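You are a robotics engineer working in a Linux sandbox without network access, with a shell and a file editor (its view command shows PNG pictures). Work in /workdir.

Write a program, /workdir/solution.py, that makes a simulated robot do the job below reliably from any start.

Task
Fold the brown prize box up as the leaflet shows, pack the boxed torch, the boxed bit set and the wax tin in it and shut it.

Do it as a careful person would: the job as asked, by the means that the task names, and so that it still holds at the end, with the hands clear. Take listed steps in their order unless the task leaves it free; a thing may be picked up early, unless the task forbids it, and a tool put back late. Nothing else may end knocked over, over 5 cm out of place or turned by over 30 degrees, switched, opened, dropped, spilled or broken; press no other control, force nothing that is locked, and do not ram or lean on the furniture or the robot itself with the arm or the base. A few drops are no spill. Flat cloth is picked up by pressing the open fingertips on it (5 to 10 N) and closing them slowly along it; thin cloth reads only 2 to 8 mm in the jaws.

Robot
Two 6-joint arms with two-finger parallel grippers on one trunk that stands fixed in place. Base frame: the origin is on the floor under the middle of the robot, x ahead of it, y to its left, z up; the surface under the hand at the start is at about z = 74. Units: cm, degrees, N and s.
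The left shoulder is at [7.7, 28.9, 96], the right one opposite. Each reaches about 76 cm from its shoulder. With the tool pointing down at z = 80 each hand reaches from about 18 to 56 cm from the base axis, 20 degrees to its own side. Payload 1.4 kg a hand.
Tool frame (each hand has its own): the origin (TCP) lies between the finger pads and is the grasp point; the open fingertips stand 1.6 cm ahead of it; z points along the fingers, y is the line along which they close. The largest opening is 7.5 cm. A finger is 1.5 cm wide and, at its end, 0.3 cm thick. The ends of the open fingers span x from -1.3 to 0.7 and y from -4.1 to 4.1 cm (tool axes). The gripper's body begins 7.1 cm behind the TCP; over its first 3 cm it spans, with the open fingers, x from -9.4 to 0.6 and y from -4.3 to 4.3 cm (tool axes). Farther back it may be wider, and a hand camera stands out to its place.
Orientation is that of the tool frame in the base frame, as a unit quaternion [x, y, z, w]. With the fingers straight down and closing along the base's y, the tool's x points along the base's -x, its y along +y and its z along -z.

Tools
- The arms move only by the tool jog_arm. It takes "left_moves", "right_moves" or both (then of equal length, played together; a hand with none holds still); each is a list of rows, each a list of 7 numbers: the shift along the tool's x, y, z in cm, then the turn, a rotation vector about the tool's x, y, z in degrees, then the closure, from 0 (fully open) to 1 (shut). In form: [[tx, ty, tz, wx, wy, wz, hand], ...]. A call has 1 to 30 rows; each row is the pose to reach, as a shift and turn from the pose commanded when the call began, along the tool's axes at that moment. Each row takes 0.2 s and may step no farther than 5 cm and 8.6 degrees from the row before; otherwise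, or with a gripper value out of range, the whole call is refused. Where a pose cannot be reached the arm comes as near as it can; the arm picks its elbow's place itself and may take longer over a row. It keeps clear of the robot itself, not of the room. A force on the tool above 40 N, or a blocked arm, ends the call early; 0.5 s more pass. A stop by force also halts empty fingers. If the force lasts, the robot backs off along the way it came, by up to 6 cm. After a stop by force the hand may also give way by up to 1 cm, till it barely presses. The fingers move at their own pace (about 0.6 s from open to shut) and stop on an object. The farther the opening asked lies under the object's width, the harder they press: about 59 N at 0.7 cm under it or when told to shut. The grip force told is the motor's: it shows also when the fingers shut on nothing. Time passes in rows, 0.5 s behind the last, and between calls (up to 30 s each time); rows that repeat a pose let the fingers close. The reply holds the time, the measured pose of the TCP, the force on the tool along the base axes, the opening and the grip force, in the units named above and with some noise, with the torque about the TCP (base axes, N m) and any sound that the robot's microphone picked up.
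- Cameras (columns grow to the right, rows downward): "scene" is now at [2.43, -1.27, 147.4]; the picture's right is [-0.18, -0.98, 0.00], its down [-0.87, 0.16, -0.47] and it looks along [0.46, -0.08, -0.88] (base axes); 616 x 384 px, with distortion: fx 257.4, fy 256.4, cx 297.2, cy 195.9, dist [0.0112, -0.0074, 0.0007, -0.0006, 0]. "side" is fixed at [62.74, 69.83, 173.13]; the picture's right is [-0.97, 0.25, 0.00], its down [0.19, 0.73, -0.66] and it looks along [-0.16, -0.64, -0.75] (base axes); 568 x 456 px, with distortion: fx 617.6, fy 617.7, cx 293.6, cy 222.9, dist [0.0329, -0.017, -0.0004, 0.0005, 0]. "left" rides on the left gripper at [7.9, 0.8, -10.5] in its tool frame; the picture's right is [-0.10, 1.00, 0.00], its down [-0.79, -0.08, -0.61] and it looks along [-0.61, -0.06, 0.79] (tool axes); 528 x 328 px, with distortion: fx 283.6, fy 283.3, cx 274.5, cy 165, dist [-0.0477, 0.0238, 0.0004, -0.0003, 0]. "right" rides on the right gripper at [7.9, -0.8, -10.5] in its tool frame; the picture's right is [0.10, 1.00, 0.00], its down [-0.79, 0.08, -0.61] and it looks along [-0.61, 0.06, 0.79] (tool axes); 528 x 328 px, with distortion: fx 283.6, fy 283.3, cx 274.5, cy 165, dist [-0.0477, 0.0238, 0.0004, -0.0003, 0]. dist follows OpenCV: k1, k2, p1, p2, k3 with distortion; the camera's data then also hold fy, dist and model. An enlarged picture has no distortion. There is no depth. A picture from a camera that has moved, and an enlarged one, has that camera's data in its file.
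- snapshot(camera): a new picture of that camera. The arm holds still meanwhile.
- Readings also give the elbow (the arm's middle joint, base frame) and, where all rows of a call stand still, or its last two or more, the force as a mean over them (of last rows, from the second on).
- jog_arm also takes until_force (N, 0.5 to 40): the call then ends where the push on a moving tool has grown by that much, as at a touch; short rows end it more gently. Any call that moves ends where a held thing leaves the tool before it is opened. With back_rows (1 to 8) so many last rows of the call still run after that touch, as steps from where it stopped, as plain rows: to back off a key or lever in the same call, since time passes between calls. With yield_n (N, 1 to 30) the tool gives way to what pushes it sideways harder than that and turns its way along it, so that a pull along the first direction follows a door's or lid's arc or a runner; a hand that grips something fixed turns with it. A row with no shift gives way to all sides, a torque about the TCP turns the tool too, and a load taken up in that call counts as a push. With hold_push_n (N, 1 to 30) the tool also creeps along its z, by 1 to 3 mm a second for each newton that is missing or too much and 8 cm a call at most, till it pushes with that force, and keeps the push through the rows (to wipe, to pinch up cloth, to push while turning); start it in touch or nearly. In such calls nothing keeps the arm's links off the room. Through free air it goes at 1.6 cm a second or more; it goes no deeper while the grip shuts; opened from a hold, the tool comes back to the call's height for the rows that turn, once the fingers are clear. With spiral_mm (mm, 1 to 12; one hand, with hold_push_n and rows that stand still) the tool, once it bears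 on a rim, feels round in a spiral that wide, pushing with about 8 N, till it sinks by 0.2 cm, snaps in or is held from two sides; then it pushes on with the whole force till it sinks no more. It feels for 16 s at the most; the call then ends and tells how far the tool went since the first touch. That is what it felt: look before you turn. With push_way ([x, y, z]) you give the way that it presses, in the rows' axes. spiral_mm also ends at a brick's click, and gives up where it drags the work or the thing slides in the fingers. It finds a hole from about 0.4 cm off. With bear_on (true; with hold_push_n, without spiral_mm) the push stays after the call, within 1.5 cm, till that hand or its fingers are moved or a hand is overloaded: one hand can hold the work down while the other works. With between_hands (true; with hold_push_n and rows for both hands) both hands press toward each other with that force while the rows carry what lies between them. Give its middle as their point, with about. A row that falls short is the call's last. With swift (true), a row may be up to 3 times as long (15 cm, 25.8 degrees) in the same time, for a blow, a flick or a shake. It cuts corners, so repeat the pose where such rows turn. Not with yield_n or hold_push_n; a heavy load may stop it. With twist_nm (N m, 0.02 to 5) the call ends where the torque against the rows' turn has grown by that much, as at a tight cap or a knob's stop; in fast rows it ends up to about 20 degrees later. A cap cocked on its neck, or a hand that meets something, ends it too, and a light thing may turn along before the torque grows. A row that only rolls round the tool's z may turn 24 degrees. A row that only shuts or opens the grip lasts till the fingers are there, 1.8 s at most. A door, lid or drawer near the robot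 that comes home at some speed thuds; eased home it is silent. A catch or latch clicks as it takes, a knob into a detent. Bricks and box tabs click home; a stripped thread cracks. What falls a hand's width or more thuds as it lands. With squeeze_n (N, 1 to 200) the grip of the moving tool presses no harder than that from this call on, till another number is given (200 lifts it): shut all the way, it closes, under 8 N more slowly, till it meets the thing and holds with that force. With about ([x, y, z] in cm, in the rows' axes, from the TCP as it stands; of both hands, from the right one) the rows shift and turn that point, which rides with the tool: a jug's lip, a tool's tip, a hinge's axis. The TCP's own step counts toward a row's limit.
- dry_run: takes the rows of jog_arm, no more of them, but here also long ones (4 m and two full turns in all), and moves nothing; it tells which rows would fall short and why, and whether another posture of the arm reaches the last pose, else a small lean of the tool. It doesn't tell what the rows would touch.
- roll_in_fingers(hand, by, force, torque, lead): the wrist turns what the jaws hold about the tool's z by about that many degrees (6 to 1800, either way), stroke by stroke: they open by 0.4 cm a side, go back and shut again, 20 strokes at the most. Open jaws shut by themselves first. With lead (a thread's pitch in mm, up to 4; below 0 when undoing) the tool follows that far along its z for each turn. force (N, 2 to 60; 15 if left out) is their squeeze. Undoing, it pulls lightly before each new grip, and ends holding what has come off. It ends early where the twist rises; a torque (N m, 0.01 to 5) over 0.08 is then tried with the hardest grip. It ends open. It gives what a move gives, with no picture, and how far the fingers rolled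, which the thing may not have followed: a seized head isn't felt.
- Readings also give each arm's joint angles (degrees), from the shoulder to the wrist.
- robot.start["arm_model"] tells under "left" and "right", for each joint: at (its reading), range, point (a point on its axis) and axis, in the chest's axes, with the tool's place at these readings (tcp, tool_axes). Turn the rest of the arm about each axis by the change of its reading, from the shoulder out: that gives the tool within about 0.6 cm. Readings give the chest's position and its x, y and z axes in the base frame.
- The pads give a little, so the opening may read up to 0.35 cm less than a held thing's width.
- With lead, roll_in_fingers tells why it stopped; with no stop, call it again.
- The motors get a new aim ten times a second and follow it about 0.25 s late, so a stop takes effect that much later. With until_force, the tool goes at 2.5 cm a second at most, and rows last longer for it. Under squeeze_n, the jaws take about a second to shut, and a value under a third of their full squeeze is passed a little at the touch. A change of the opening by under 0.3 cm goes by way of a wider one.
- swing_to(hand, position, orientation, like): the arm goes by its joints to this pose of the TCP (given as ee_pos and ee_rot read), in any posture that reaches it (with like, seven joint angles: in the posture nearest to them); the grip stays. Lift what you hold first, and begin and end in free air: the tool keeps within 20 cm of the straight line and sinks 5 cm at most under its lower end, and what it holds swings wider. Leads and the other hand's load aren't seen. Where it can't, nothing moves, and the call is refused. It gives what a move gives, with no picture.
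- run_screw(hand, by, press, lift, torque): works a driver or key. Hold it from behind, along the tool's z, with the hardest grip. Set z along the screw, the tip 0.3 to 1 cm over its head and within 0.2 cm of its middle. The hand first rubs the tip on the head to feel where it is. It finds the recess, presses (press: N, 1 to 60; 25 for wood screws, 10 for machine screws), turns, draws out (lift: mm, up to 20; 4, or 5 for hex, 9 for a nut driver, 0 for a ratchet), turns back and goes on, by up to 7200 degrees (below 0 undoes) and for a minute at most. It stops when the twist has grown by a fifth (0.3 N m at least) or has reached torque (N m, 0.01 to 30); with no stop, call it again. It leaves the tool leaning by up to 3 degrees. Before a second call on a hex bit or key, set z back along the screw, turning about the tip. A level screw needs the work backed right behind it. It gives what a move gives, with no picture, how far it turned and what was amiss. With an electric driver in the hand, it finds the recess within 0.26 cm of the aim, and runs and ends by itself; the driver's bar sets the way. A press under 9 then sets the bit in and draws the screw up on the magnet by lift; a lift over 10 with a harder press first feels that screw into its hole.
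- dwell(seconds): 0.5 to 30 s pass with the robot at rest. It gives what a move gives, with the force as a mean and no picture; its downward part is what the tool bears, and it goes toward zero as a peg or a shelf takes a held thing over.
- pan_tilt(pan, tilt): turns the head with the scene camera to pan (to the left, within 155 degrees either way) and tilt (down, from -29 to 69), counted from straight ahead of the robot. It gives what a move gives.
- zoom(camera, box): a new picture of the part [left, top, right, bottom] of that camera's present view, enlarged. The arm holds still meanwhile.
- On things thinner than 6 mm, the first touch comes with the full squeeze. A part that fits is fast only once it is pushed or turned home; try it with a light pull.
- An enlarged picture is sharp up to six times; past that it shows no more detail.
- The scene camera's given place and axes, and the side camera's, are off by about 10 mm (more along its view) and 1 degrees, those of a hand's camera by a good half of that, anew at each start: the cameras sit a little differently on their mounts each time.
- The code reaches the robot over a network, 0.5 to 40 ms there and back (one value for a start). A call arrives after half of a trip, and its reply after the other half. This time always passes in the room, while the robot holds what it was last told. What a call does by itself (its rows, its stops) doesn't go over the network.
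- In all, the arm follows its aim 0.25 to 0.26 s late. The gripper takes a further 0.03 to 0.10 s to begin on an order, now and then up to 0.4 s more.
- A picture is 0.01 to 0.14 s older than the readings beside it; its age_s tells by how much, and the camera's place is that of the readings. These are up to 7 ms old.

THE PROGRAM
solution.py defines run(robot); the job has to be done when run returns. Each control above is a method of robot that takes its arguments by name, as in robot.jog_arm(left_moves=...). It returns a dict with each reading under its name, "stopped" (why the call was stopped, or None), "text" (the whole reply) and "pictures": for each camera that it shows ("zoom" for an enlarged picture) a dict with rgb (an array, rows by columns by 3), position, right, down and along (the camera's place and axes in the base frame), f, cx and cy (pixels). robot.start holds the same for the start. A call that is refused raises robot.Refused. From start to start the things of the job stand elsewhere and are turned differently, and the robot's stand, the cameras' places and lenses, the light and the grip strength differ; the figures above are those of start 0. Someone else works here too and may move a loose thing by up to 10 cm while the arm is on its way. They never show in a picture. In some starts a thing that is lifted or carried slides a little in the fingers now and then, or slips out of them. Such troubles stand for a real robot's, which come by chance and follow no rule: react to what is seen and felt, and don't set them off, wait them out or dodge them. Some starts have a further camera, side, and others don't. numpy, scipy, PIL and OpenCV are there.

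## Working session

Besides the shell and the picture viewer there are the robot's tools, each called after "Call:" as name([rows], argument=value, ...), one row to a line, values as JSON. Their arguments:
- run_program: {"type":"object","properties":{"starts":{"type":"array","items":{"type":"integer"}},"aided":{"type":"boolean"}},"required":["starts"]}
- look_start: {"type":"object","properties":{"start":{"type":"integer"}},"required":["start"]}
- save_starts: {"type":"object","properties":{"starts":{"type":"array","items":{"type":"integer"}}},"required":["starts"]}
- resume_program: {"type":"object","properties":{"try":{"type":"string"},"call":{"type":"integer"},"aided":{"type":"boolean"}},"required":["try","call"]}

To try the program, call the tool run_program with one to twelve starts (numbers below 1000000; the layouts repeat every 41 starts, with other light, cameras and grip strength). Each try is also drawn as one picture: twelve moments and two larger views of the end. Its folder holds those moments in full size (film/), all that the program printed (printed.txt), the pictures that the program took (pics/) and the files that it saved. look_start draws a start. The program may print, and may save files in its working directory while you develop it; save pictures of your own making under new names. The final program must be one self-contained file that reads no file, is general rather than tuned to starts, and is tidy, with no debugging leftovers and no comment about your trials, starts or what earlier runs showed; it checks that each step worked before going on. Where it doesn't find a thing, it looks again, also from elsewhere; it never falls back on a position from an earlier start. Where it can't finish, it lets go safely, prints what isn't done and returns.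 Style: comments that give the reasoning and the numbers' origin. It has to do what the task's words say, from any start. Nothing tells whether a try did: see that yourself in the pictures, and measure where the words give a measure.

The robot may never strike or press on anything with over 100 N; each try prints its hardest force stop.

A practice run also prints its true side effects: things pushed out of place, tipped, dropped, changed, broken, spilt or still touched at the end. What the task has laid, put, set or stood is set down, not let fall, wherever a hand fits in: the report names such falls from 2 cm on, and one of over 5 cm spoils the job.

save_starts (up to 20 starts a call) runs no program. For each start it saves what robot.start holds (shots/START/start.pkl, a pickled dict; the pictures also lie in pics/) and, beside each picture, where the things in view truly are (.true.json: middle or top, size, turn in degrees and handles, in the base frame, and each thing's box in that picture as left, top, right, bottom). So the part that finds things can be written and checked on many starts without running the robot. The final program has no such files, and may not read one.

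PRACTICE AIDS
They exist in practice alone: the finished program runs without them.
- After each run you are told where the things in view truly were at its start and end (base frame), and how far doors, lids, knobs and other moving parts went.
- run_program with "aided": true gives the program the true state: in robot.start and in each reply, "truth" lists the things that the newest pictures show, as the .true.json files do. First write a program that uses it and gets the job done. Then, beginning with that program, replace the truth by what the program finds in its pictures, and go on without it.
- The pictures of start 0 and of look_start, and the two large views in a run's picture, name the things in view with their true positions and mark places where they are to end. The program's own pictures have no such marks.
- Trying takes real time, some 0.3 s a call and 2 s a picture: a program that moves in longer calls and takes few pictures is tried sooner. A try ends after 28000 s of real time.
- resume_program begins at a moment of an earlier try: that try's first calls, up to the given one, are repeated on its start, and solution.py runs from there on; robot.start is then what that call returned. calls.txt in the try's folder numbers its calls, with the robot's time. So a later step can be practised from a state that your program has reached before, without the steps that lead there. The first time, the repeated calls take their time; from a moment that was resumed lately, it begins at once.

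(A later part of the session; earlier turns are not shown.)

```bash
cd /workdir; cat src/60_plan.py src/80_pack.py src/90_job.py
```

```text
# ------------------------------------------------------------------ choosing how to reach

HOLD_FORCE = V(0, 0, -16)         # a crease resists with 3 to 5 N; this pins the box against that
TABLE_FRICTION = 0.7
SINK = 0.35             # a pressing hand aims this much too low, so that it has landed before it pushes
FLOOR_SPOTS = np.array([(x, y, CARD) for x in (-4.5, 0, 4.5) for y in (-4, 3)])


def finger_edges(opening):
    """Points on the outer edges of both fingers, about the fingertips."""
    back = np.arange(0, 7.7, 0.1)
    thick = opening / 2 + np.interp(back, (0, 3, 7.7), (0.15, 0.75, 2.4))
    return np.vstack([np.c_[x, side * thick, -back] for x in (0.55 + 0 * back, -0.55 - back) for side in (-1, 1)])


def lifted(pose):
    """A pose raised so that the lower corner of the fingertips comes where their middle was."""
    return pose.shifted(V(0, 0, 0.55 * abs(pose.R[2, 0])))


def up(place, height):
    return stop(place[0].shifted(V(0, 0, height)), place[1])


def apart(a, b):
    """The least distance between two sets of balls."""
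    return (cdist(a[:, :3], b[:, :3]) - a[:, 3:] - b[:, 3]).min()


class Stroke:
    """One way for a hand to do something: its stops, the box's state at each, and a rating.
    The other hand is at work beside it for the first `shared` stops."""

    def __init__(self, hand, stops, cards, cost=0.0, detail=None, shared=None):
        self.hand, self.stops, self.cards, self.cost, self.detail = hand, stops, cards, cost, detail
        self.shared = shared or len(stops)
        self.score, self.balls = -np.inf, None


class Planner(Survey):
    def room_gap(self, balls):
        """The least distance of these balls to the robot's mounting plate and to the leaflet,
        which leans back by about 25 degrees."""
        centres, radii = balls[:, :3], balls[:, 3]
        plate = np.hypot(np.maximum(centres[:, 0] - 11.5, 0), np.maximum(centres[:, 2] - 97, 0))
        local = self.backdrop.inv() @ centres
        return (np.minimum(plate, np.maximum(0.4 * local[:, 2] - local[:, 0], local[:, 1] - 22)) - radii).min()

    def gaps(self, balls, card, touched=()):
        """From each ball to the nearest panel or item, other than those named."""
        gaps = card.distance(balls[:, :3], [name for name in PANELS if name not in touched])
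        for item in self.items:
            if item.pose and item.name not in touched:
                gaps = np.minimum(gaps, item.distance(balls[:, :3]))
        return gaps - balls[:, 3]

    def rate(self, stroke, touched):
        """Score a stroke that can be done: 1 less its cost if it has room everywhere.
        Only the fingers may come near the things named in `touched`."""
        arm = self.arms[stroke.hand]
        keys = np.unique(np.r_[1, stroke.shared - 1, np.linspace(0, len(stroke.stops) - 1, 7).round()].astype(int))
        joints, score, swept = [], 1.0, []
        for k in keys:
            pose, _, push = stroke.stops[k]
            q = arm.joints_for(pose)
            score = min(score, (min(joint_margin(q), joint_margin(q + arm.strain(q, push))) - 2) / 6)
            if score < 0:
                return stroke
            joints.append(q)
        for k, q in zip(keys, joints):
            balls, card = arm_balls(arm, q, stroke.stops[k][1]), stroke.cards[k]
            body = balls[FINGER_BALLS:]
            score = min(score, self.gaps(balls, card, touched).min() / 0.6, self.gaps(body, card).min() / 1.2,
                        (body[:, 2] - body[:, 3] - TABLE - 2).min() / 1.2, self.room_gap(balls) / 1.5)
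            if score < 0:
                return stroke
            swept += [balls] * int(k < stroke.shared)
        stroke.score, stroke.balls = score - stroke.cost, np.vstack(swept)
        return stroke

    def ranked(self, strokes, touched, what, enough=40):
        """The strokes that can be done, best first. The search ends once enough have full room."""
        good = []
        for stroke in sorted(strokes, key=lambda stroke: stroke.cost):
            if self.rate(stroke, touched).balls is not None:
                good.append(stroke)
                enough -= stroke.score + stroke.cost > 0.999
                if not enough:
                    break
        if not good:
            raise Trouble("no hand can reach the " + what)
        return sorted(good, key=lambda stroke: -stroke.score)

    def attitudes(self, hand, place):
        """Hand axes worth trying at a place, each with a small cost for leaning."""
        arm = self.arms[hand]
        bearing = atan2(*(arm.foot - place)[1::-1])
        leans = [(0, 0), (50, 0)] + list(product((18, 36), (-80, -40, 0, 40, 80)))
        for (lean, toward), facing in product(leans, range(-100, 101, 25)):
            R = RZ(bearing) @ tool(facing, lean, toward)
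            if joint_margin(arm.joints_for(Pose(place, R))) > 4:
                yield R, lean / 300

    def holds(self, hand, cards, spots, force=HOLD_FORCE):
        """Ways to press shut fingers on one of these spots while the box goes through these states."""
        strokes = []
        for spot in spots:
            places = [card.pose @ spot - V(0, 0, SINK) for card in cards]
            drag = TABLE_FRICTION * unit(places[-1] - places[0])
            for R, cost in self.attitudes(hand, places[0] + V(0, 0, 6)):
                stops = [stop(lifted(Pose(place, R)), 0, force - force[2] * drag * (k > 0))
                         for k, place in enumerate(places)]
                strokes.append(Stroke(hand, [up(stops[0], 6), *stops, up(stops[-1], 6)],
                                      [cards[0], *cards, cards[-1]], cost))
        touched = [name for name in PANELS if cards[0].distance(cards[0].pose @ spots, [name]).min() < 0.2]
        touched += [item.name for item in self.items if item.distance(cards[0].pose @ spots).min() < 0.2]
        return self.ranked(strokes, touched, "box")

    @staticmethod
    def best_pair(strokes, holds):
        best = -np.inf, None, None
        for stroke, hold in product(strokes, holds):
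            if stroke.hand != hold.hand and min(stroke.score, hold.score) > best[0]:
                room = (apart(stroke.balls, hold.balls) - ARM_GAP) / 3
                if room > max(0, best[0]):
                    best = min(stroke.score, hold.score, room), stroke, hold
        return best

    def begin_pinned(self, strokes, spots=FLOOR_SPOTS, force=HOLD_FORCE):
        """Choose among ranked strokes, pin the box with the other hand and go to the stroke's start."""
        cards = [strokes[0].cards[k] for k in np.linspace(0, strokes[0].shared - 1, 5).astype(int)]
        best = -np.inf, None, None
        for hand in dict.fromkeys(stroke.hand for stroke in strokes):
            if best[0] < 0.6:
                with suppress(Trouble):
                    best = max(best, self.best_pair(strokes, self.holds(other(hand), cards, spots, force)), key=lambda b: b[0])
        _, stroke, hold = best
        if stroke is None:
            raise Trouble("the hands have no room to work together")
        self.noted(best)
        self.travel({hold.hand: hold.stops[0], stroke.hand: stroke.stops[0]})
        self.pin(hold)
        return stroke, hold

    def pin(self, *holds):
        self.run({hold.hand: self.line(hold.hand, [up(hold.stops[1], 1.2), up(hold.stops[1], 0), up(hold.stops[1], 0),
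                                                   hold.stops[1]], 8) for hold in holds})

    def unpin(self, *holds):
        self.run({hold.hand: self.line(hold.hand, [up(hold.stops[-2], 0), hold.stops[-1]]) for hold in holds})

    def route(self, hand, place, mate_joints):
        """A path through free air to a stop, round whatever is in the way."""
        arm = self.arms[hand]
        opening = max(place[1], arm.asked_opening)
        mate = arm_balls(self.arms[other(hand)], mate_joints, FULL_OPENING)

        def room(q):
            balls = arm_balls(arm, q, opening)
            return min(self.gaps(balls, self.card).min(), (balls[:, 2] - balls[:, 3]).min() - TABLE - 4,
                       self.room_gap(balls), apart(balls, mate) - ARM_GAP + 1, joint_margin(q))

        start, end = arm.aim, arm.joints_for(place[0])
        needed = min(2.0, room(start) - 0.3, room(end) - 0.3)
        chance, vias = np.random.default_rng(0), []
        for attempt in range(300):
            path = self.through(hand, vias + [end], place[1])
            if all(room(q) > needed - attempt / 150 for q, *_ in path):
                return path
            shares = sorted(chance.uniform(0, 1, 1 + attempt % 2))
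            pull = chance.uniform(0.1, min(1, 0.3 + attempt / 20), 6)
            vias = [(1 - pull) * (start + share * (end - start)) + pull * arm.parked for share in shares]
        raise Trouble("there is no free way for the %s hand" % hand)

    def travel(self, places):
        """Bring hands to their stops, together if they keep clear of each other that way."""
        joints, paths = {hand: arm.q for hand, arm in self.arms.items()}, {}
        for hand, place in places.items():
            paths[hand] = self.route(hand, place, joints[other(hand)])
            joints[hand] = paths[hand][-1][0]
        if len(paths) == 2 and all(apart(*(arm_balls(self.arms[hand], *aims[hand][:2]) for hand in HANDS)) > ARM_GAP + 1
                                   for aims in in_step(paths)):
            return self.run(paths)
        for hand, path in paths.items():
            self.run({hand: path})

    def rest(self, *hands):
        self.travel({hand: stop(arm.tip_at(arm.parked), arm.asked_opening) for hand, arm in self.arms.items()
                     if hand in hands and abs(arm.aim - arm.parked).max() > 3})


# ------------------------------------------------------------------ packing

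# The part of the floor that the lid's wings and flap leave free, and a grid over it.
ZONE = V(-7.3, -6.7), V(7.3, 5.3)
ZONE_GRID = np.array([(x, y, 1.0) for x in np.linspace(-5.6, 5.6, 17) for y in np.linspace(-5, 3.6, 14)])
CARRY = 5.8             # clears the walls, which are 4.4 cm high


def zone_gap(points):
    return np.minimum(points[..., :2] - ZONE[0], ZONE[1] - points[..., :2]).min(-1)


def item_grip(item, turn, tilt, rock):
    """The fingertips' pose in an item's frame: astride its middle, 0.6 cm above its underside."""
    R = RZ(turn) @ RX(rock) @ tool(0, tilt)
    x, y, _ = R @ V(0.4, 0, 0.8)          # from the middle of the pads' contact to the tips
    return lifted(Pose((x, y, 0.6 - item.size[2] / 2 + item.size[1] / 2 * abs(sin(rock))), R))


class Packer(Folder):
    def is_packed(self, item):
        rim = (self.card.pose.inv() @ item.pose) @ item.rim
        return zone_gap(rim).min() > -0.5

    def places_for(self, item):
        """Poses on the box's floor that leave room for the items still outside."""
        others = [thing for thing in self.items if thing is not item]
        inside = [thing.at(self.card.pose.inv() @ thing.pose) for thing in others if self.is_packed(thing)]
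        waiting = [min(thing.radius, thing.size[0] / 2) + 0.2 for thing in others if not self.is_packed(thing)]
        free = np.min([zone_gap(ZONE_GRID)] + [thing.distance(ZONE_GRID) for thing in inside], 0)
        places = []
        for spot, yaw in product(ZONE_GRID[free > item.size[1] / 2], range(0, 360, 15)):
            laid = item.at(Pose((*spot[:2], CARD + item.size[2] / 2), RZ(yaw)))
            if zone_gap(laid.pose @ item.rim).min() < 0 or any(
                    min(thing.distance(laid.pose @ item.rim).min(), laid.distance(thing.pose @ thing.rim).min()) < 0.9
                    for thing in inside):
                continue
            spots = [ZONE_GRID[np.minimum(free, laid.distance(ZONE_GRID) - 0.5) > radius] for radius in waiting]
            if all(map(len, spots)) and (len(spots) < 2 or cdist(*spots).max() > sum(waiting)):
                places.append(self.card.pose @ laid.pose)
        if not places:
            raise Trouble("there is no room in the box for the " + item.name)
        return places

    def carry_stroke(self, item, places):
        wide, picks = item.size[1] + 2.2, []
        for hand, turn, tilt, rock in product(HANDS, range(0, 360, 30 if item.round else 180),
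                                              (0, -15, 15, -30, 30, 42), (0, -12, 12)):
            down = stop(item.pose @ item_grip(item, turn, tilt, rock), wide)
            picks.append(Stroke(hand, [up(down, CARRY), down], [self.card] * 2, abs(tilt) / 100 + abs(rock) / 40, (turn, tilt)))
        picks = self.ranked(picks, [item.name], item.name, 16)
        chance, strokes = np.random.default_rng(0), []
        for pick, _ in product(picks[:24], range(60)):
            place, rock = places[chance.integers(len(places))], chance.choice((0, 0, -10, 10))
            first = stop(item.pose @ item_grip(item, *pick.detail, 0), 0)
            last = stop(place @ item_grip(item, *pick.detail, rock), item.size[1] + 0.8)
            # The hand turns the way round that its roll joint allows.
            change = np.subtract(*(self.arms[pick.hand].joints_for(end[0]) for end in (last, first)))
            turn = change[0] - change[5] + wrap(place.yaw - item.pose.yaw - change[0] + change[5])
            way = [up(stop(Pose(first[0].p + share * (last[0].p - first[0].p), RZ(share * turn) @ first[0].R), item.size[1]),
                      CARRY) for share in (0.25, 0.5, 0.75)]
            strokes.append(Stroke(pick.hand, [*pick.stops, *way, up(last, CARRY), last], [self.card] * 7,
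                                  pick.cost + abs(rock) / 40, (place, first)))
        return self.ranked(strokes, [item.name, "floor"], "place for the " + item.name, 1)[0]

    def pack_stroke(self, item):
        stroke = self.carry_stroke(item, self.places_for(item))
        self.noted((stroke.score, stroke))
        hand, arm = stroke.hand, self.arms[stroke.hand]
        above, down, *way, over, last = stroke.stops
        self.travel({hand: above})
        self.peek(cam=hand)
        self.go(hand, down, down, speed=8)
        self.go(hand, *[stop(down[0], 0)] * 4, squeeze_n=30)
        print('grip', arm.opening)
        self.go(hand, up(stroke.detail[1], CARRY), *[place[0] for place in way], over[0], speed=14)
        self.peek(cam=hand)
        self.go(hand, last[0].shifted(V(0, 0, -0.2)), speed=6)
        arm.asked_opening = arm.opening
        self.go(hand, last, last, last, over, squeeze_n=200)
        item.pose = stroke.detail[0]


# ------------------------------------------------------------------ the job

class Job(Packer):
    def let_go(self):
        """From wherever a stroke broke off: stop pressing, free the fingers and lift them clear."""
        for hand, arm in self.arms.items():
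            tip = arm.tip
            if tip.p[2] < TABLE + 20:
                opening = arm.opening if arm.opening < 0.1 else min(arm.opening + 1.5, FULL_OPENING)
                arm.asked_opening = arm.opening
                with suppress(Trouble):
                    self.play({hand: self.line(hand, [stop(tip, opening), up(stop(tip, opening), 6)])}, squeeze_n=200)

    def flap_step(self, name, most):
        if self.card.angles[name] < 42:
            return "lift the " + name, lambda _: self.lift_stroke(name, name, most)
        return "bend the " + name, lambda tries: self.bend_stroke(name, min(most + 8 * tries, 178))

    def next_step(self):
        """The first thing on the leaflet that is still to do: its name and how to do it."""
        angles = self.card.angles

        def short(name, enough):
            return angles[name] < enough - 4 * self.tries["bend the " + name]

        if angles["wall top"] + angles["inner wall"] < 160:
            for name in ("near side", "far side"):
                if short(name, 70):
                    return self.flap_step(name, 142)
            for name in ("near front ear", "far front ear"):
                if short(name, 64):
                    return "bend the " + name, lambda tries: self.ear_stroke(name, 135 + 10 * tries)
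            if free_edge(self.card, "front wall", "inner wall")[0][2] < 1.3:
                return "lift the inner wall", lambda _: self.scoop_stroke("front wall", "inner wall", 50, 7)
            return "roll the front wall", lambda _: self.front_stroke()
        for name in ("near back ear", "far back ear"):
            if short(name, 64):
                return "bend the " + name, lambda tries: self.ear_stroke(name, 135 + 10 * tries)
        if angles["back wall"] < 12:
            for name, most in (("near wing", 165), ("far wing", 165), ("lid flap", 172)):
                if short(name, 88):
                    return self.flap_step(name, most)
            return "lift the lid", lambda _: self.lid_lift()
        if angles["back wall"] < 38:
            return "raise the back wall", lambda _: self.back_stroke()
        for item in self.items:
            if not self.is_packed(item):
                return "pack the " + item.name, lambda _: self.pack_stroke(item)
        if angles["back wall"] + angles["lid"] < 174:
            spots = np.array([self.card.pose.inv() @ (item.pose @ V(0, 0, item.size[2] / 2)) for item in self.items])
            return "shut the lid", lambda _: self.shut_stroke(spots)
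        return None
```

```bash
cd /workdir; cat src/70_fold.py
```

```text
# ------------------------------------------------------------------ folding
# A crease springs back to 0.59 of the angle that it was held at, so flaps that must stand by
# themselves are folded well past upright.

SET_TIME = 5                    # a fold goes on setting for about this many seconds

# The lifts of a pinch: the share of the press that first keeps the outer finger on the table,
# then steps of rock and squeeze. As the hand leans, its press helps to shut the jaws, so the
# motor must do less, or the standing finger would slip (friction is about 0.8).
LIFTS = [(0.35, [(-1, 15), (4, 15), (9, 15)]), (0.1, [(7, 13), (14, 11.5), (20, 10)])] + 2 * [
    (0.05, [(9, 12), (16, 10), (22, 8.5), (28, 8)])]

# Scooping a flap up with one finger. Each step gives the flap's angle, how far the fingertip is
# past the edge, and the share of the thrust along the card that lets friction carry the edge.
SCOOP = [(0, 0, 1), (10, 0, 1), (22, 0, 1), (35, 0.2, 0.7), (50, 0.6, 0.3), (70, 1.2, 0), (90, 1.5, 0),
         (112, 1.5, 0), (135, 1.5, 0)]
CREASE_TORQUE = 16              # N cm, of one of the long creases

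# Rolling a chain of panels over with a fingertip. Each step gives the angle of the first crease,
# that of the further ones together, the hand's rock, its opening, and the force (inward, upward)
# that a crease's 14 N cm asks for there. At first the finger also pushes along the card, so
# that friction carries the edge up. The jaws open to keep the front wall upright from outside
# while the inner wall goes down.
FRONT_ROLL = [(0, 0, -40, 0, 3.3, 1), (15, 0, -40, 0, 3, 0.5), (30, 0, -40, 0, 2.3, 0.2), (50, 0, -36, 0, 2, 0.7),
              (70, 0, -30, 0, 2, 0.3), (92, 0, -25, 0, 3, -0.5), (92, 48, -22, 2, 4.3, -2.6),
              (92, 70, -18, 4, 3, -4.5), (91, 90, -12, 4, 1.5, -5.6), (90, 120, -6, 2.8, 1, -5.5),
              (90, 150, 0, 2, 0.5, -3.2), (90, 175, 0, 1.1, 0, -1)]
BACK_ROLL = [(0, 0, -40, 0, 2.5, 0.5), (30, 0, -40, 0, 2, 0), (45, 0, -40, 0, 1.5, 0), (60, 6, -36, 0, 1, 0),
             (75, 10, -30, 0, 1, 0), (90, 14, -25, 0, 1, 0), (92, 24, -22, 0, 1.2, -0.5)]
LID_ROLL = [(92, 40, -18, 0, 1, -1), (92, 55, -14, 0, 1, -1), (91, 70, -10, 0, 1, -1), (90, 80, -10, 0, 1, -1),
            (90, 90, -10, 0, 1, -2)]


class Astride:
    """A hand whose jaws close across a crease. Its inner finger is the one toward the parent
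    panel, and `rock` leans the hand that way, which raises the outer finger."""

    def __init__(self, crease, along, facing, tilt):
        self.frame, self.axes = crease @ Pose((0, along, 0)), tool(facing, tilt, 90)
        self.inside = 0         # how far from the crease the inner finger stands

    def pose(self, inner, rock, width):
        return lifted(self.frame @ Pose(inner, RY(rock)) @ Pose((-width / 2, 0, 0), self.axes))

    def hooking(self, outer, rock, width, force=(0, 0, 0)):
        """The stop with the outer fingertip at this place."""
        return stop(self.pose(outer + RY(rock) @ V(width, 0, 0), rock, width), width, self.frame.R @ force)

    def standing(self, rock, width, load=1.0, asked=None, share=0.0):
        """The stop with the inner finger on the parent panel; `share` of the load is on the outer one."""
        pose = self.pose((self.inside, 0, CARD / 2 - SINK), rock, width)
        return stop(pose, width if asked is None else asked, V(0, 0, -load * pinch_force(rock)),
                    self.frame @ V(self.inside - share * width, 0, 0))

    def sweep(self, first, last):
        """Stops that take the outer fingertip round the crease, so that it need not slide on the flap."""
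        radius, stops = min(2.0, self.inside * sin(33)), []
        for angle in np.linspace(first, last, int((last - first) / 25) + 2):
            x, _, z = V(self.inside, 0, CARD / 2) - RY(angle) @ V(-radius, 0, -CARD / 2)
            stops.append(self.standing(atan2(-z, x), np.hypot(x, z)))
        return stops


def pinch_force(rock):
    """What keeps the standing finger from slipping; a leaning hand has less need and less strength."""
    return np.interp(rock, (12, 30), (22, 20))


def ways_astride(crease, places, tilts):
    for hand, along, facing, tilt in product(HANDS, places, (-90, 90), tilts):
        yield hand, Astride(crease, along, facing, tilt), abs(tilt) / 50 + abs(along - places[0]) / 60


def free_edge(card, first, last):
    """The outer corner of the last panel's free edge, seen from the first panel's crease,
    and that panel's slope."""
    frame = card.crease[first].inv() @ card.frame[last]
    return frame @ V(-PANELS[last].length, 0, -CARD / 2), (atan2(frame.R[0, 2], frame.R[0, 0]) + 45) % 360 - 45


def touching(card, name, spot, R, force=0.0, gap=0.0):
    """The stop at which shut fingers with these axes, their tips at `spot` of a panel, just
    meet its outer face or its edge."""
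    frame, panel = card.frame[name], PANELS[name]
    tip = Pose(frame @ spot, R)
    local = (frame.inv() @ tip) @ finger_edges(0)
    over = ((local[:, :2] > panel.low[:2]) & (local[:, :2] < panel.high[:2])).all(1)
    return stop(tip.shifted(-frame.R[:, 2] * (local[over, 2].max() + CARD / 2 + gap)), 0, force * frame.R[:, 2])


class Folder(Planner):
    def stand_astride(self, first, last, inside, rock):
        """Choose a hand for a pinch and bring it over the crease."""
        strokes = []
        for hand, way, cost in ways_astride(self.card.crease[first], (0, -2, 2), (0, -10, 10, -20, 20)):
            way.inside = inside
            stops = [up(way.standing(-3, 7.5), 6), way.standing(-3, 7.5), way.standing(rock, 5.5), way.standing(rock, 3),
                     up(way.standing(10, 7.5), 6)]
            strokes.append(Stroke(hand, stops, [self.card] * 5, cost, way))
        stroke = self.ranked(strokes, [first, last, PANELS[first].parent, "floor"], last, 1)[0]
        self.noted((stroke.score, stroke))
        self.travel({stroke.hand: stroke.stops[0]})
        return stroke.hand, stroke.detail

    def step_off(self, hand, way, rock):
        self.arms[hand].asked_opening = self.arms[hand].opening
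        self.go(hand, way.standing(rock, 7.5, 0.4), way.standing(10, 7.5, 0), up(way.standing(10, 7.5), 6),
                speed=6, squeeze_n=200)

    def lift_stroke(self, first, last, most=None):
        """Raise a low flap: the inner finger pins the card, the outer one is squeezed against
        the flap's cut edge, and rocking the hand carries that up by friction. Each lift leaves
        the edge higher, so the next takes it deeper in the jaws. Once the flap is steep enough
        to slide up the finger, it is folded on to `most`."""
        edge, angle = free_edge(self.card, first, last)
        hand, way = self.stand_astride(first, last, min(7.05 + edge[0], 4), 31)
        arm, at = self.arms[hand], way.standing
        width, narrow = way.inside - edge[0], way.inside + 0.2
        self.go(hand, up(at(-3.3, 7.5), 1.0))
        self.settle(hand, tolerance=0.2)
        seat, speed = [at(-3.3, 7.5, 0), at(-3.3, 7.5, 0.12, share=0.5), at(-3.3, width, 0.12, share=0.5)], 2.5
        for share, steps in LIFTS[int(angle > 6) + int(angle > 20):None if most else 2]:
            self.go(hand, *seat, at(-3.3, width, share=share), speed=speed, squeeze_n=200)
            arm.asked_opening = narrow
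            self.go(hand, *[at(-3.3, width - 0.3, 1, narrow, share)] * 2, squeeze_n=steps[0][1])
            self.note('| sq', hand, first, last)
            for rock, squeeze in steps:
                self.go(hand, at(rock, max(arm.opening - abs(rock) / 60, narrow), 1, narrow), speed=1.5 if rock < 15 else 0.7,
                        squeeze_n=squeeze)
                self.note(rock, hand, first, last)
                if arm.opening < narrow + 0.8:
                    break
            else:
                self.wait(SET_TIME / 2)
                self.note('w', hand, first, last)
            if most and steps is not LIFTS[0][1] and arm.opening < narrow + 1.2:
                arm.asked_opening = arm.opening
                way.inside -= 0.3           # the squeeze has drawn the standing finger toward the crease
                self.go(hand, *way.sweep(100, most), speed=2, squeeze_n=16)
                self.wait(SET_TIME)
                self.note('held', hand, first, last)
                break
            arm.asked_opening = arm.opening
            seat, speed = [at(rock / 2, 7.5), at(-3.3, 7.5)], 6
        self.step_off(hand, way, 16)

    def bend_stroke(self, name, most):
        """Fold a flap that already stands half way up on to `most`."""
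        edge, angle = free_edge(self.card, name, name)
        hand, way = self.stand_astride(name, name, min(6.8 + edge[0], 4.2), 29)
        self.go(hand, up(way.standing(3, 7.5), 1.0), way.standing(3, 7.5, 0), way.standing(3, 7.5, 0),
                way.standing(6, 7.5), speed=8)
        self.go(hand, *way.sweep(min(angle, 60), most), speed=2.5)
        self.wait(SET_TIME)
        self.note('held', hand, name)
        self.step_off(hand, way, 12)

    def scoop_strokes(self, first, last, most, thrust):
        edge, _ = free_edge(self.card, first, last)
        begun = self.card.angles[first]
        steps = [(begun, 0, np.interp(edge[2], (0.5, 1.5), (1, 0.2)))] + [s for s in SCOOP if begun + 3 < s[0] <= most]
        cards = [self.card.bent({first: angle}) for angle, *_ in steps]
        low = edge[2] < 1.3
        strokes = []
        for (hand, way, cost), (rock, wide) in product(ways_astride(self.card.crease[first], (0, -2, 2), (0, -15, 15, -30, 30)),
                                                       ((-25, 3), (-12, 3.5), (-4, 7.5))):
            stops = []
            for angle, past, share in steps:
                past, turn = max(past, min((edge[2] + CARD / 2) / cos(rock), 1.5)), RY(angle - begun)
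                tip = turn @ edge + RY(max(angle, 90 + rock)) @ V(past, 0, 0)
                lever = np.cross(V(0, 1, 0), edge) / (edge @ edge) * min((angle - begun) / 15, 1)
                force = turn @ (CREASE_TORQUE * lever - min(share, steps[0][2]) * thrust * unit(edge))
                if not stops:
                    tip, press = tip - V(0, 0, 0.2 * low), V(2.5, 0, -3) * low
                    beside = way.hooking(tip - V(0.9, 0, 0), rock, wide)
                    stops, force = [up(beside, 5), beside, way.hooking(tip, rock, wide, press)], force + press
                stops.append(way.hooking(tip, rock, np.interp(angle, (22, 70), (wide, min(wide, 3.5))), force))
            strokes.append(Stroke(hand, [*stops, up(stops[-1], 5)], [self.card] * 3 + cards + cards[-1:],
                                  cost / 2 + (25 + rock) / 80, way))
        return self.ranked(strokes, [first, last, "floor"], last)

    def scoop_stroke(self, first, last, most, thrust=11):
        strokes = self.scoop_strokes(first, last, most, thrust)
        inward = self.card.crease[first].R[:, 0]
        # The pin stands in line with the thrust, or the box would turn, and not too far
        # from the crease, or the floor would tip up with the flap.
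        spots = V(*product((0, 3), (-2, 0, 2), [CARD])) @ PANELS[first].flat.R.T
        stroke, hold = self.begin_pinned(strokes, spots, V(0, 0, -20) - 0.5 * thrust * inward)
        hand, stops = stroke.hand, stroke.stops
        self.go(hand, up(stops[1], 1))
        self.settle(hand, tolerance=0.2)
        for _ in range(2 * (free_edge(self.card, first, last)[0][2] < 0.3)):
            self.go(hand, *stops[1:4], speed=3)
            self.note('| on', hand, first, last)
            for place in stops[4:6]:
                self.go(hand, place, speed=2)
                self.note('', hand, first, last)
            self.wait(1.5)
            self.go(hand, up(stops[5], 0), up(stops[1], 1))
            self.note('off', hand, first, last)
        self.go(hand, *stops[1:4], speed=3)
        for place in stops[4:-1]:
            self.go(hand, place, speed=3)
            self.note('', hand, first, last)
        self.wait(SET_TIME - 1)
        self.peek()
        self.go(hand, up(stops[-2], 0), up(stops[-3], 1.5), stops[-1])
        self.unpin(hold)

    def ear_strokes(self, name, most):
        cards = [self.card.bent({name: angle}) for angle in np.linspace(self.card.angles[name], most, 9)]
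        spot = V(-3.2, -0.3 * np.sign(self.card.frame[name].R[2, 1]), 0)
        strokes = []
        for hand in HANDS:
            for R, cost in self.attitudes(hand, cards[0].frame[name] @ spot):
                beside = touching(cards[0], name, spot, R, gap=0.9)
                sweep = [touching(card, name, spot, R, force=1) for card in cards[1:]]
                stops = [up(beside, 5), beside, *sweep, up(sweep[-1], 5)]
                # The farther the tips must stand off, the more the finger bears on the ear's top edge.
                standoff = max(np.linalg.norm(place[0].p - card.frame[name] @ spot) for place, card in zip(stops[1:], cards))
                if min(place[0].p[2] for place in stops) > TABLE + 0.9:
                    strokes.append(Stroke(hand, stops, [cards[0], *cards, cards[-1]], cost + standoff / 10))
        return self.ranked(strokes, [name], name)

    def ear_stroke(self, name, most):
        stroke, hold = self.begin_pinned(self.ear_strokes(name, most))
        self.go(stroke.hand, *stroke.stops[1:-1], speed=7)
        self.wait(SET_TIME - 1)
        self.note('held', stroke.hand, name)
        self.peek()
        self.go(stroke.hand, stroke.stops[-1])
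        self.unpin(hold)

    def roll_strokes(self, chain, steps, overlaps, shared=None):
        """Ways to take a chain of panels through these steps. The fingertip reaches `overlaps` cm
        past the free edge, which rests on the finger's back until the card is steeper than that."""
        first, *further = chain
        begun, bent = self.card.angles[first], sum(self.card.angles[name] for name in further)
        skipped = sum(step[0] < begun + 5 for step in steps[1:])
        steps, overlaps = steps[:1] + steps[1 + skipped:], overlaps[:1] + overlaps[1 + skipped:]
        cards, tips = [], []
        for (angle, bend, rock, *_), overlap in zip(steps, overlaps):
            cards.append(self.card.bent({first: max(angle, begun), **dict.fromkeys(further, max(bend, bent) / len(further))}))
            edge, slope = free_edge(cards[-1], first, chain[-1])
            slope = max(slope, 101 + rock)          # the finger tapers by 11 degrees
            tips.append(edge + RY(slope) @ V(overlap, 0, 0) - V(0.2 * max(sin(slope), 0), 0, 0))
        strokes = []
        for hand, way, cost in ways_astride(self.card.crease[first], (0, -3, 3), range(-40, 41, 10)):
            stops = [stop(way.pose(tip, rock, width), width, way.frame.R @ V(inward, 0, upward))
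                     for tip, (_, _, rock, width, inward, upward) in zip(tips, steps)]
            beside = stop(way.pose(tips[0] - V(1.2 + overlaps[0] / 2, 0, 0), steps[0][2], 0), 0)
            strokes.append(Stroke(hand, [up(beside, 5), beside, *stops, up(stops[-1], 5)],
                                  [self.card] * 2 + cards + cards[-1:], cost / 2, way, shared and shared - skipped + 2))
        return self.ranked(strokes, [*chain, "lid flap"], first)

    def front_stroke(self):
        chain = "front wall", "wall top", "inner wall"
        edge, _ = free_edge(self.card, chain[0], chain[-1])
        overlap = np.clip((edge[2] - 0.45) / sin(61), 0.8, 1.6)      # the tip must stay off the table
        stroke, hold = self.begin_pinned(self.roll_strokes(chain, FRONT_ROLL, [overlap] * len(FRONT_ROLL)))
        hand, last = stroke.hand, stroke.stops[-2][0]
        self.go(hand, stroke.stops[1])
        self.settle(hand)
        for k in range(2, len(stroke.stops) - 1, 2):
            self.go(hand, *stroke.stops[k:k + 2], speed=3)
            self.peek()
        self.go(hand, stop(last, 0), stop(last, 0))
        self.peek()
        self.go(hand, stop(last, 2.5), stop(last, 2.5), up(stop(last, 2.5), 5))
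        self.unpin(hold)

    def lid_lift(self):
        """Lift the lid by a wing, so that it springs back to lie clear of the table."""
        angles = np.linspace((self.card.angles["back wall"], self.card.angles["lid"]), (44, 8), 5)
        cards = [self.card.bent({"back wall": wall, "lid": lid}) for wall, lid in angles]
        turns, strokes = angles.sum(1) - angles[0].sum(), []
        for hand, side, facing, tilt, place in product(HANDS, SIDES, (-90, 90), (-30, -20, -10, 0), (-22, -19)):
            wing = side + " wing"
            spot = PANELS[wing].flat.inv() @ V(9.5 * SIDES[side], place, CARD / 2)
            stops = [stop(Pose(card.frame[wing] @ spot, card.pose.R @ tool(facing, tilt + 0.85 * turn, 90)), 3.5)
                     for card, turn in zip(cards, turns)]
            strokes.append(Stroke(hand, [stop(stops[0][0] @ Pose((0, 0, -6)), 3.5), *stops], [cards[0], *cards]))
        stroke, hold = self.begin_pinned(self.ranked(strokes, ["lid", "near wing", "far wing"], "lid"))
        hand, poses = stroke.hand, [place[0] for place in stroke.stops[1:]]
        self.go(hand, stroke.stops[1], stroke.stops[1], *[stop(poses[0], 0)] * 3, *poses[1:], speed=7, squeeze_n=20)
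        self.wait(SET_TIME - 1)
        self.peek()
        self.go(hand, poses[3], poses[2], stop(poses[2], 3.5), poses[2], poses[2] @ Pose((0, 0, -6)), squeeze_n=200)
        self.card = cards[2]
        self.unpin(hold)

    def back_stroke(self):
        stroke, hold = self.begin_pinned(self.roll_strokes(("back wall", "lid"), BACK_ROLL, [2.5] * len(BACK_ROLL)))
        self.go(stroke.hand, *stroke.stops[1:-1], speed=8)
        self.wait(SET_TIME - 1)
        self.peek()
        self.go(stroke.hand, *stroke.stops[-3:-7:-1])          # ease the lid back to where it stands by itself
        self.card = stroke.cards[-5]
        self.go(stroke.hand, self.arms[stroke.hand].target.shifted(self.card.pose.R @ V(0, -5, 0)))
        self.unpin(hold)

    def shut_stroke(self, spots):
        # The fingertip creeps toward the lid's front as it goes down, which draws the back wall upright.
        overlaps = [3.0] * len(BACK_ROLL) + [*np.linspace(3.0, 1.5, len(LID_ROLL))]
        strokes = self.roll_strokes(("back wall", "lid"), BACK_ROLL + LID_ROLL, overlaps, len(BACK_ROLL))
        stroke, hold = self.begin_pinned(strokes, spots)
        hand, last = stroke.hand, stroke.stops[-2][0]
        self.go(hand, *stroke.stops[1:stroke.shared], speed=8)
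        self.card = stroke.cards[stroke.shared - 1]
        self.unpin(hold)
        self.rest(hold.hand)
        for place in stroke.stops[stroke.shared:-1]:
            self.go(hand, place, speed=5)
            self.peek()
        self.go(hand, stop(last, 0, V(0, 0, -12)))
        self.wait(SET_TIME)
        self.peek()
        self.go(hand, last, stroke.stops[-1])

    def drag(self, goal):
        """Slide the box to a new pose under a fingertip of each hand."""
        cards = [Card(self.card.pose.toward(goal, share), self.card.angles) for share in (0, 0.1, 0.5, 1)]
        _, left, right = self.best_pair(self.holds("left", cards, FLOOR_SPOTS[1::2], V(0, 0, -7)),
                                        self.holds("right", cards, V((0, -19, CARD), (4, -15, CARD)), V(0, 0, -7)))
        if left is None:
            raise Trouble("the hands have no room to move the box")
        self.travel({hold.hand: hold.stops[0] for hold in (left, right)})
        self.pin(left, right)
        self.run({hold.hand: self.line(hold.hand, hold.stops[2:-1], 6) for hold in (left, right)})
        self.card = cards[-1]
        self.unpin(left, right)
```

```bash
cd /workdir; cat dev/harness.py dev/x.py dev/mock0.py dev/off.py dev/feas.py build.sh pk.sh last.sh
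```

```text
# ================================================================== development harness
import pickle, glob, os, traceback, time as _time
np.set_printoptions(precision=2, suppress=True, linewidth=170)
class Spy:
    def __init__(s, robot):
        s._r=robot; s.start=robot.start; s.Refused=robot.Refused; s.n=0; s.t=robot.start.get('time',0); s.truth={}; s.fresh=[]; s.note(robot.start)
    def note(s,r):
        s.t=r.get('time',s.t); s.last=r
        if r.get('truth'):
            s.fresh=r['truth']
            if not hasattr(s,'rich') or sum(t['name'].endswith(('side','front wall','back wall')) for t in s.fresh)>1: s.rich=s.fresh
            for t in r['truth']: s.truth[t['name']]=t
    def __getattr__(s,name):
        f=getattr(s._r,name)
        def call(**k):
            r=f(**k); s.n+=1; s.note(r)
            if name in('jog_arm','dwell','swing_to'):
                for l in r['text'].split('\n'):
                    if not l.startswith(('time','left_','right_','chest','head pan','left joints allow','right joints allow','stops so far')): print(f'  >>[{s.n}]',l[:150])
            return r
        return call
def short(n): return ''.join(w[0] for w in n[16:].split()).upper()
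def angles(spy):
    return ' '.join(f"{short(t['name'])}={t['now']:.0f}" for t in sorted(spy.fresh,key=lambda t:t['name']) if 'now' in t and abs(t['now'])>0.5 and t['name'].startswith('brown'))+' '+' '.join(f"box{t['centre']} {t['yaw']} {t['tilt']}" for t in spy.fresh if t['name']=='brown prize box')
def enc(o):
    if isinstance(o,View): return ('__obj__','View',enc({k:(v if k!='rgb' else v.shape) for k,v in vars(o).items() if k in('rgb','pose','focal','centre','dist','cast')}))
    if type(o).__module__==Pose.__module__ and hasattr(o,'__dict__'): return ('__obj__',type(o).__name__,enc(vars(o)))
    if isinstance(o,dict): return {k:enc(v) for k,v in o.items()}
    if isinstance(o,list): return [enc(v) for v in o]
    if type(o) is tuple: return tuple(enc(v) for v in o)
    if isinstance(o,np.ndarray): return o.copy()
    return o
def dec(o):
    if type(o) is tuple and len(o)==3 and isinstance(o[0],str) and o[0]=='__obj__':
        x=object.__new__(globals()[o[1]]); x.__dict__.update(dec(o[2]))
        if o[1]=='View' and type(x.rgb) is tuple: x.rgb=np.zeros(x.rgb,np.uint8)
        return x
    if isinstance(o,dict): return {k:dec(v) for k,v in o.items()}
    if isinstance(o,list): return [dec(v) for v in o]
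    if type(o) is tuple: return tuple(dec(v) for v in o)
    return o
STATES={}
def keep(job):
    r=job.robot; STATES[r.n]=dict(n=r.n,t=r.t,truth=dict(r.truth),key=[*job.arms['left'].read_pose.p,*job.arms['right'].read_pose.p],state=enc({k:v for k,v in vars(job).items() if k not in('robot','shots')}))
def mark(job,name):
    keep(job); print(f'== {name}: call {job.robot.n} t {job.robot.t}')
def load_state(cls,robot,d):
    if isinstance(d,str): d=pickle.load(open(d,'rb'))
    job=object.__new__(cls); job.__dict__.update(dec(d['state'])); job.robot=robot; robot.n=d['n']; robot.truth={**d['truth'],**robot.truth}
    if 'mock' in vars(robot._r):
        for h,a in job.arms.items(): robot._r.put(h,a.commanded.p,a.commanded.R)
    return job
def state_of(run,n):
    return pickle.load(open(glob.glob(f'/workdir/runs/{run:03d}_*/states.pkl')[0],'rb'))[n]
def resume(cls,robot):
    """find the logged state that matches robot.start"""
    if 'mock' in vars(robot._r): return load_state(cls,robot,state_of(*robot._r.at))
    key=V(*robot.start['left_ee_pos'],*robot.start['right_ee_pos'])
    for f in sorted(glob.glob('/workdir/runs/*/index.pkl'))[::-1]:
        hits=[n for n,t,k in pickle.load(open(f,'rb')) if abs(t-robot.start['time'])<0.06 and abs(key-k).max()<0.15]
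        if hits:
            print('resumed',f.split('/')[-2],hits[-1]); return load_state(cls,robot,pickle.load(open(f.replace('index','states'),'rb'))[hits[-1]])
    raise Exception('no state')
def run(robot):
    robot=Spy(robot); t0=_time.time()
    try: script(robot)
    finally:
        pickle.dump(STATES,open('states.pkl','wb')); pickle.dump([(n,d['t'],d['key']) for n,d in STATES.items()],open('index.pkl','wb'))
        print(f'end call {robot.n} t {robot.t} cpu {_time.process_time():.0f}')
def peek(job,tag,at=(0,0,2),w=40,cam='side'):
    if cam in HANDS: job.hand_view(cam)
    elif cam in job.lenses:
        L=job.lenses[cam]; P=job.card.pose@V(*at); c=L.project(P); size=V(*L.rgb.shape[1::-1]); h=size/size[0]*w/2*L.focal[0]/(L.pose.inv()@P)[2]
        c=np.clip(c,h,size-h); im=job.robot.zoom(camera=cam,box=[float(v) for v in (*(c-h),*(c+h))])["pictures"]["zoom"]["rgb"]; cv2.imwrite(f"peek_{job.robot.n:04d}.png",cv2.putText(im[...,::-1].copy(),str(job.robot.n),(4,22),0,0.8,(0,255,255),2))
    B=job.card.pose.inv(); keep(job)
    print(f'[{job.robot.n}]',tag,*[f"{h[0]}{(B@a.tip).p.round(1)}e{(B.R@(a.tip.p-a.target.p)).round(1)}o{a.opening:.1f}F{(B.R@a.felt).round().astype(int)}" for h,a in job.arms.items() if abs(a.aim-a.parked).max()>3 and a.push[2]>-15],brief(true_card(job.robot.truth.values()),job.card))
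def true_box(job):
    t=job.robot.truth['brown prize box']; return on_table(*t['centre'][:2],t['yaw']-180)
def now(job,n): return job.robot.truth['brown prize box '+n]['now']
TN=lambda n:'brown prize box '+n.replace('near','right').replace('far','left').replace('wing','lid wing')
def true_card(things,old=None):
    T={t['name']:t for t in things}; ang=dict(old.angles) if old else {}
    ang.update({n:T[TN(n)]['now'] for n in PANELS if TN(n) in T})
    c=Card(Pose(),ang); src=[];dst=[]
    for n,p in PANELS.items():
        k='brown prize box' if n=='floor' else TN(n)
        if k in T and (n in('floor','near side','far side','front wall','back wall') or TN(p.parent) in T and n in('lid','near front ear','far front ear','near back ear','far back ear')): src.append((c.frame[n]@((p.low+p.high)/2))[:2]); dst.append(T[k]['centre'][:2])
    src=np.array(src);dst=np.array(dst); a=src-src.mean(0);b=dst-dst.mean(0)
    yaw=atan2((a[:,0]*b[:,1]-a[:,1]*b[:,0]).sum(),(a*b).sum()); p=dst.mean(0)-RZ(yaw)[:2,:2]@src.mean(0)
    return Card(on_table(*p,yaw),ang)
def brief(c,old=None): return f"({c.pose.p[0]:.1f},{c.pose.p[1]:.1f},{c.pose.yaw:.1f}) "+' '.join(f"{''.join(w[0] for w in n.split()) if 'wing' not in n else n[0]+'W'}={a:.0f}" for n,a in c.angles.items() if abs(a-(old.angles[n] if old else 0))>1.5)
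VIEWS=[]
class Logged:
    def take(s,r):
        super().take(r); keep(s)
    @property
    def mock(s): return 'mock' in vars(s.robot._r)
    def log_view(s,v,cam):
        if not s.mock:
            keep(s); pickle.dump(dict(n=s.robot.n,cam=cam,rgb=v.rgb,focal=v.focal,centre=v.centre,dist=v.dist,p=v.pose.p,R=v.pose.R,fresh=s.robot.fresh),open(f'view_{s.robot.n:04d}.pkl','wb'))
        return v
    def head_view(s,*a,**k): return s.log_view(super().head_view(*a,**k),'scene')
    def hand_view(s,h): return s.log_view(super().hand_view(h),h)
    def peek(s,at=(0,0,3),w=36,cam='side'):
        if not s.mock: peek(s,'',at,w,cam)
    def note(s,tag,hand,*names):
        a=s.arms[hand]; print(f"{tag}:"+','.join(f"{s.robot.truth[TN(n)]['now']:.0f}" if TN(n) in s.robot.truth else '' for n in dict.fromkeys(names))+(f"/{a.opening:.1f}" if a.push[2]<-15 else 'e%.1f,%.1f'%tuple((s.card.crease[names[0]].R.T@(a.tip.p-a.target.p))[::2])),end=' ')
    def noted(s,best):
        B=s.card.pose.inv(); print('<%.2f'%best[0],*[f"{k.hand[0]}{(B@k.stops[1][0].p)[:2].round().astype(int)}z{(-10*B.R@k.stops[1][0].R[:,2])[:2].round().astype(int)}" for k in best[1:]],end='> ')
class Aided(Logged):
    def observe(s,*names):
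        if s.mock:
            s.rest(*HANDS); s.card=s.card.bent({n:min(s.card.angles[n]+30,88) for n in names}); return
        for h,a in s.arms.items():
            if abs(a.aim-a.parked).max()>3 and getattr(s,'hand_pics',0): s.hand_view(h); break
        near=s.robot.rich; s.rest(*HANDS); s.head_view(s.card.corners); old=s.card
        c=Card(true_card(near,s.card).pose,true_card(s.robot.truth.values(),s.card).angles); s.card=Card(s.fix@c.pose,c.angles); true_items(s); print(f'[{s.robot.n} {s.robot.t:.0f}s]',brief(s.card,old)); keep(s)
def true_items(job):
    for it in job.items:
        t=job.robot.truth.get(it.name)
        if t: it.pose=job.fix@Pose(t['centre'],RZ(t['yaw']))
def upgrade(job):
    job.card=Card(job.box); job.backdrop=job.box@Pose((15.7,0,0)); job.fix=job.box@true_card(job.robot.truth.values()).pose.inv()
    job.items=[i.at(None) for i in ITEMS]; true_items(job)
    for a in job.arms.values(): a.push=np.zeros(6); a.parked=V(a.side*25,-20,112,70,0,0)
FAKE={'roll the front wall':{n:90 for n in('front wall','wall top','inner wall','near side','far side','near front ear','far front ear')},'lift the inner wall':{'wall top':14,'inner wall':11},
 'lift the lid':{'back wall':22,'lid':1},'raise the back wall':{'back wall':52,'lid':8},'shut the lid':{'back wall':90,'lid':90}}
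def drive(job,until=(),most={}):
    while True:
        step=job.next_step()
        if not step: print('DONE'); return
        what,do=step
        if what in until or job.tries[what]>=most.get(what.split()[0],{'lift':6,'bend':3}.get(what.split()[0],1)): print('HALT',what); return
        print(what.replace(' the',''),end=' ')
        try: do(job.tries[what])
        except Trouble as e: print('TROUBLE',str(e)[:90]); job.peek(); job.let_go()
        job.tries[what]+=1
        if job.mock:
            n=what.split(' the ')[1]; job.card=job.card.bent(FAKE.get(what,{n:min(job.card.angles[n]+45,78 if 'ear' in n or 'side' in n else 95)} if n in PANELS else {})); print()
        job.observe()
class Dev(Aided,Job): pass
def script(robot):
    job=load_state(Dev,robot,'/workdir/runs/010_start16/ck_cal.pkl'); upgrade(job); job.hand_pics=1; job.tries=Counter()
    job.rest(*HANDS); job.drag(on_table(35,-12,0)); job.observe()
    drive(job,most={'lift':3})
import sys,pickle,json,glob,runpy,numpy as np,os
sys.path.insert(0,'/workdir/dev')
from kin import *
class Mock:
    class Refused(Exception): pass
    def __init__(s,n):
        s.start=pickle.load(open(f'/workdir/shots/{n}/start.pkl','rb')); T={}
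        for f in glob.glob(f'/workdir/shots/{n}/pics/*.true.json'):
            for t in json.load(open(f))['things']: T[t['name']]=t
        s.start['truth']=list(T.values()); s.r=dict(s.start); s.mock=True; s.t=0;s.n=0
    def reply(s,**k): s.n+=1; return dict(s.r,time=s.t,**k)
    def put(s,h,p,R):
        q=ik(1 if h=='left' else -1,p,R); assert margin(q)>0,(h,p,q)
        s.r[h+'_ee_pos']=list(p); s.r[h+'_ee_rot']=list(Rot.from_matrix(R).as_quat())
    def swing_to(s,hand,position,orientation,**k): s.put(hand,V(*position),Rot.from_quat(orientation).as_matrix()); s.t+=2; return s.reply()
    def jog_arm(s,**k):
        for h in('left','right'):
            rows=k.get(h+'_moves')
            if rows:
                p=V(*s.r[h+'_ee_pos']);R=Rot.from_quat(s.r[h+'_ee_rot']).as_matrix(); last=np.zeros(7); n=len(rows)
                for r in np.array(rows):
                    assert np.linalg.norm(r[:3]-last[:3])<=5 and np.linalg.norm(rotvec(from_rotvec(r[3:6]).T@from_rotvec(last[3:6])))<=8.6,(r,last)
                    s.put(h,p+R@r[:3],R@from_rotvec(r[3:6])); last=r
                s.r[h+'_opening']=7.5*(1-r[6])
        s.t+=0.5+0.2*n
        return s.reply()
    def zoom(s,camera,box): return s.reply(pictures={'zoom':s.start['pictures'][camera]})
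    def __getattr__(s,n): return lambda **k:s.reply()
m=Mock(sys.argv[1]); m.at=tuple(map(int,sys.argv[2:4])); os.chdir('/workdir/tmp'); runpy.run_path('/workdir/solution.py')['run'](m); print('mock ok',m.t,m.n)
import sys,runpy,pickle,glob,json
src=''.join(open(f).read() for f in sorted(glob.glob('/workdir/src/*.py')))+open('/workdir/dev/harness.py').read()
exec(compile(src,'/workdir/tmp/all.py','exec')); open('/workdir/tmp/all.py','w').write(src)
class Dummy:
    def __init__(s): s._r=s; s.truth={}
def load(path,n=None,cls=None): return load_state(cls or Folder,Dummy(),'/workdir/runs/'+path if n is None else state_of(path,n))
def trace(run,calls,hand):
    S=pickle.load(open(glob.glob(f'/workdir/runs/{run:03d}_*/states.pkl')[0],'rb'))
    for n in calls:
        if n not in S: continue
        j=load_state(Folder,Dummy(),S[n]); a=j.arms[hand]; B=j.card.pose.inv(); t=B@a.tip; g=B@a.target
        c=true_card(S[n]['truth'].values()); d=B@j.fix@c.pose
        print(n,'f-',t@V(0,-a.opening/2,0),'f+',t@V(0,a.opening/2,0),'err',t.p-g.p,to_rotvec(t.R@g.R.T).round(1),'o %.2f/%.2f'%(a.opening,a.asked_opening),'F',(B.R@a.felt).round(0),'box',d.p[:2])
from PIL import Image
def pic(f):
    d=json.load(open(f[:-4]+'.json')); d['rgb']=np.array(Image.open(f).convert('RGB')); return d
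def save(ims,cols=2,scale=1,out='/workdir/tmp/m.png'):
    ims=[cv2.resize(i,None,fx=scale,fy=scale,interpolation=cv2.INTER_AREA) for i in ims]; h=max(i.shape[0] for i in ims); w=max(i.shape[1] for i in ims)
    M=np.zeros((h*((len(ims)-1)//cols+1),w*cols,3),np.uint8)
    for k,i in enumerate(ims): M[k//cols*h:k//cols*h+i.shape[0],k%cols*w:k%cols*w+i.shape[1]]=i if i.ndim==3 else i[...,None]
    cv2.imwrite(out,M[...,::-1])
def dots(im,uv,c):
    for u in uv:
        if abs(u).max()<3000: cv2.circle(im,(int(u[0]*8),int(u[1]*8)),8,c,-1,cv2.LINE_AA,3)
import sys;sys.path.insert(0,'/workdir/dev')
from off import *
import time
class Stop(Exception): pass
class J(Packer):
    def noted(s,b): s.best=b; raise Stop
j=load('010_start16/ck_cal.pkl',cls=J); upgrade(j)
for a in j.arms.values(): a.errors*=0
def score(f):
    try: f()
    except Stop: return '%s%3d'%(j.best[1].hand[0],round(j.best[0]*10))
    except Trouble as e: return '  --' if 'reach' in str(e) else '  xx'
def steps(x,y,yaw,far=4):
    j.card=Card(on_table(x,y,yaw)); j.backdrop=j.card.pose@Pose((12.7+far,0,0)); out=[]
    for it,p in zip(j.items,((52,24,-20),(42,24,50),(33,24,0))): it.pose=Pose((p[0],p[1],74+it.size[2]/2),RZ(p[2]))
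    def do(f,**ang):
        t=time.time(); out.append(score(f)); T.append(time.time()-t); j.card=j.card.bent({k.replace('_',' '):v for k,v in ang.items()})
    for s in SIDES: do(lambda:j.lift_stroke(s+' side',s+' side'),**{s+' side':77})
    for s in SIDES: do(lambda:j.ear_stroke(s+' front ear',135),**{s+' front ear':78})
    do(lambda:j.lift_stroke('wall top','inner wall'),wall_top=14,inner_wall=11)
    do(j.front_stroke,front_wall=90,wall_top=90,inner_wall=90,near_side=90,far_side=90,near_front_ear=90,far_front_ear=90)
    for s in SIDES: do(lambda:j.ear_stroke(s+' back ear',135),**{s+' back ear':78})
    for n in('near wing','far wing','lid flap'): do(lambda:j.lift_stroke(n,n),**{n:98})
    do(j.lid_lift,back_wall=22,lid=1); do(j.back_stroke,back_wall=52,lid=8)
    for it in j.items:
        do(lambda:j.pack_stroke(it))
        if out[-1][0]!=' ': it.pose=j.best[1].detail[0]
    spots=np.array([j.card.pose.inv()@(it.pose@V(0,0,it.size[2]/2)) for it in j.items if j.is_packed(it)] or [V(0,3,0.3)])
    do(lambda:j.shut_stroke(spots))
    print('%3d %3d %3d '%(x,y,yaw),' '.join(out),flush=True)
if __name__=='__main__':
    print('               ns   fs  nfe  ffe  pre roll  nbe  fbe   nW   fW flap lift back  tor  bit  tin shut')
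    for a in sys.argv[1:]:
        T=[]; steps(*map(float,a.split(',')))
    print(np.round(T,1))
#!/bin/bash
# usage: build.sh [dev script]   (no argument: final program)
cd /workdir
if [ -z "$1" ]; then cat src/*.py > solution.py; else cat src/*.py dev/harness.py $1 > solution.py; fi
#!/bin/bash
# pk.sh cols scale pattern last-N [skip]: montage of the last N side zooms of the newest run
cd /workdir; rm -f tmp/m.png; r=$(ls -d runs/* | tail -1); python mont.py tmp/m.png $1 $2 $(ls $r/peek_*.png | head -n -${4:-0} | tail -$3)
#!/bin/bash
# last.sh N cols scale : montage of the last N pictures of the newest run
cd /workdir; r=$(ls -d runs/* | tail -1); python mont.py tmp/m.png ${2:-2} ${3:-1} $(ls $r/pics/*.png | tail -${1:-4})
```

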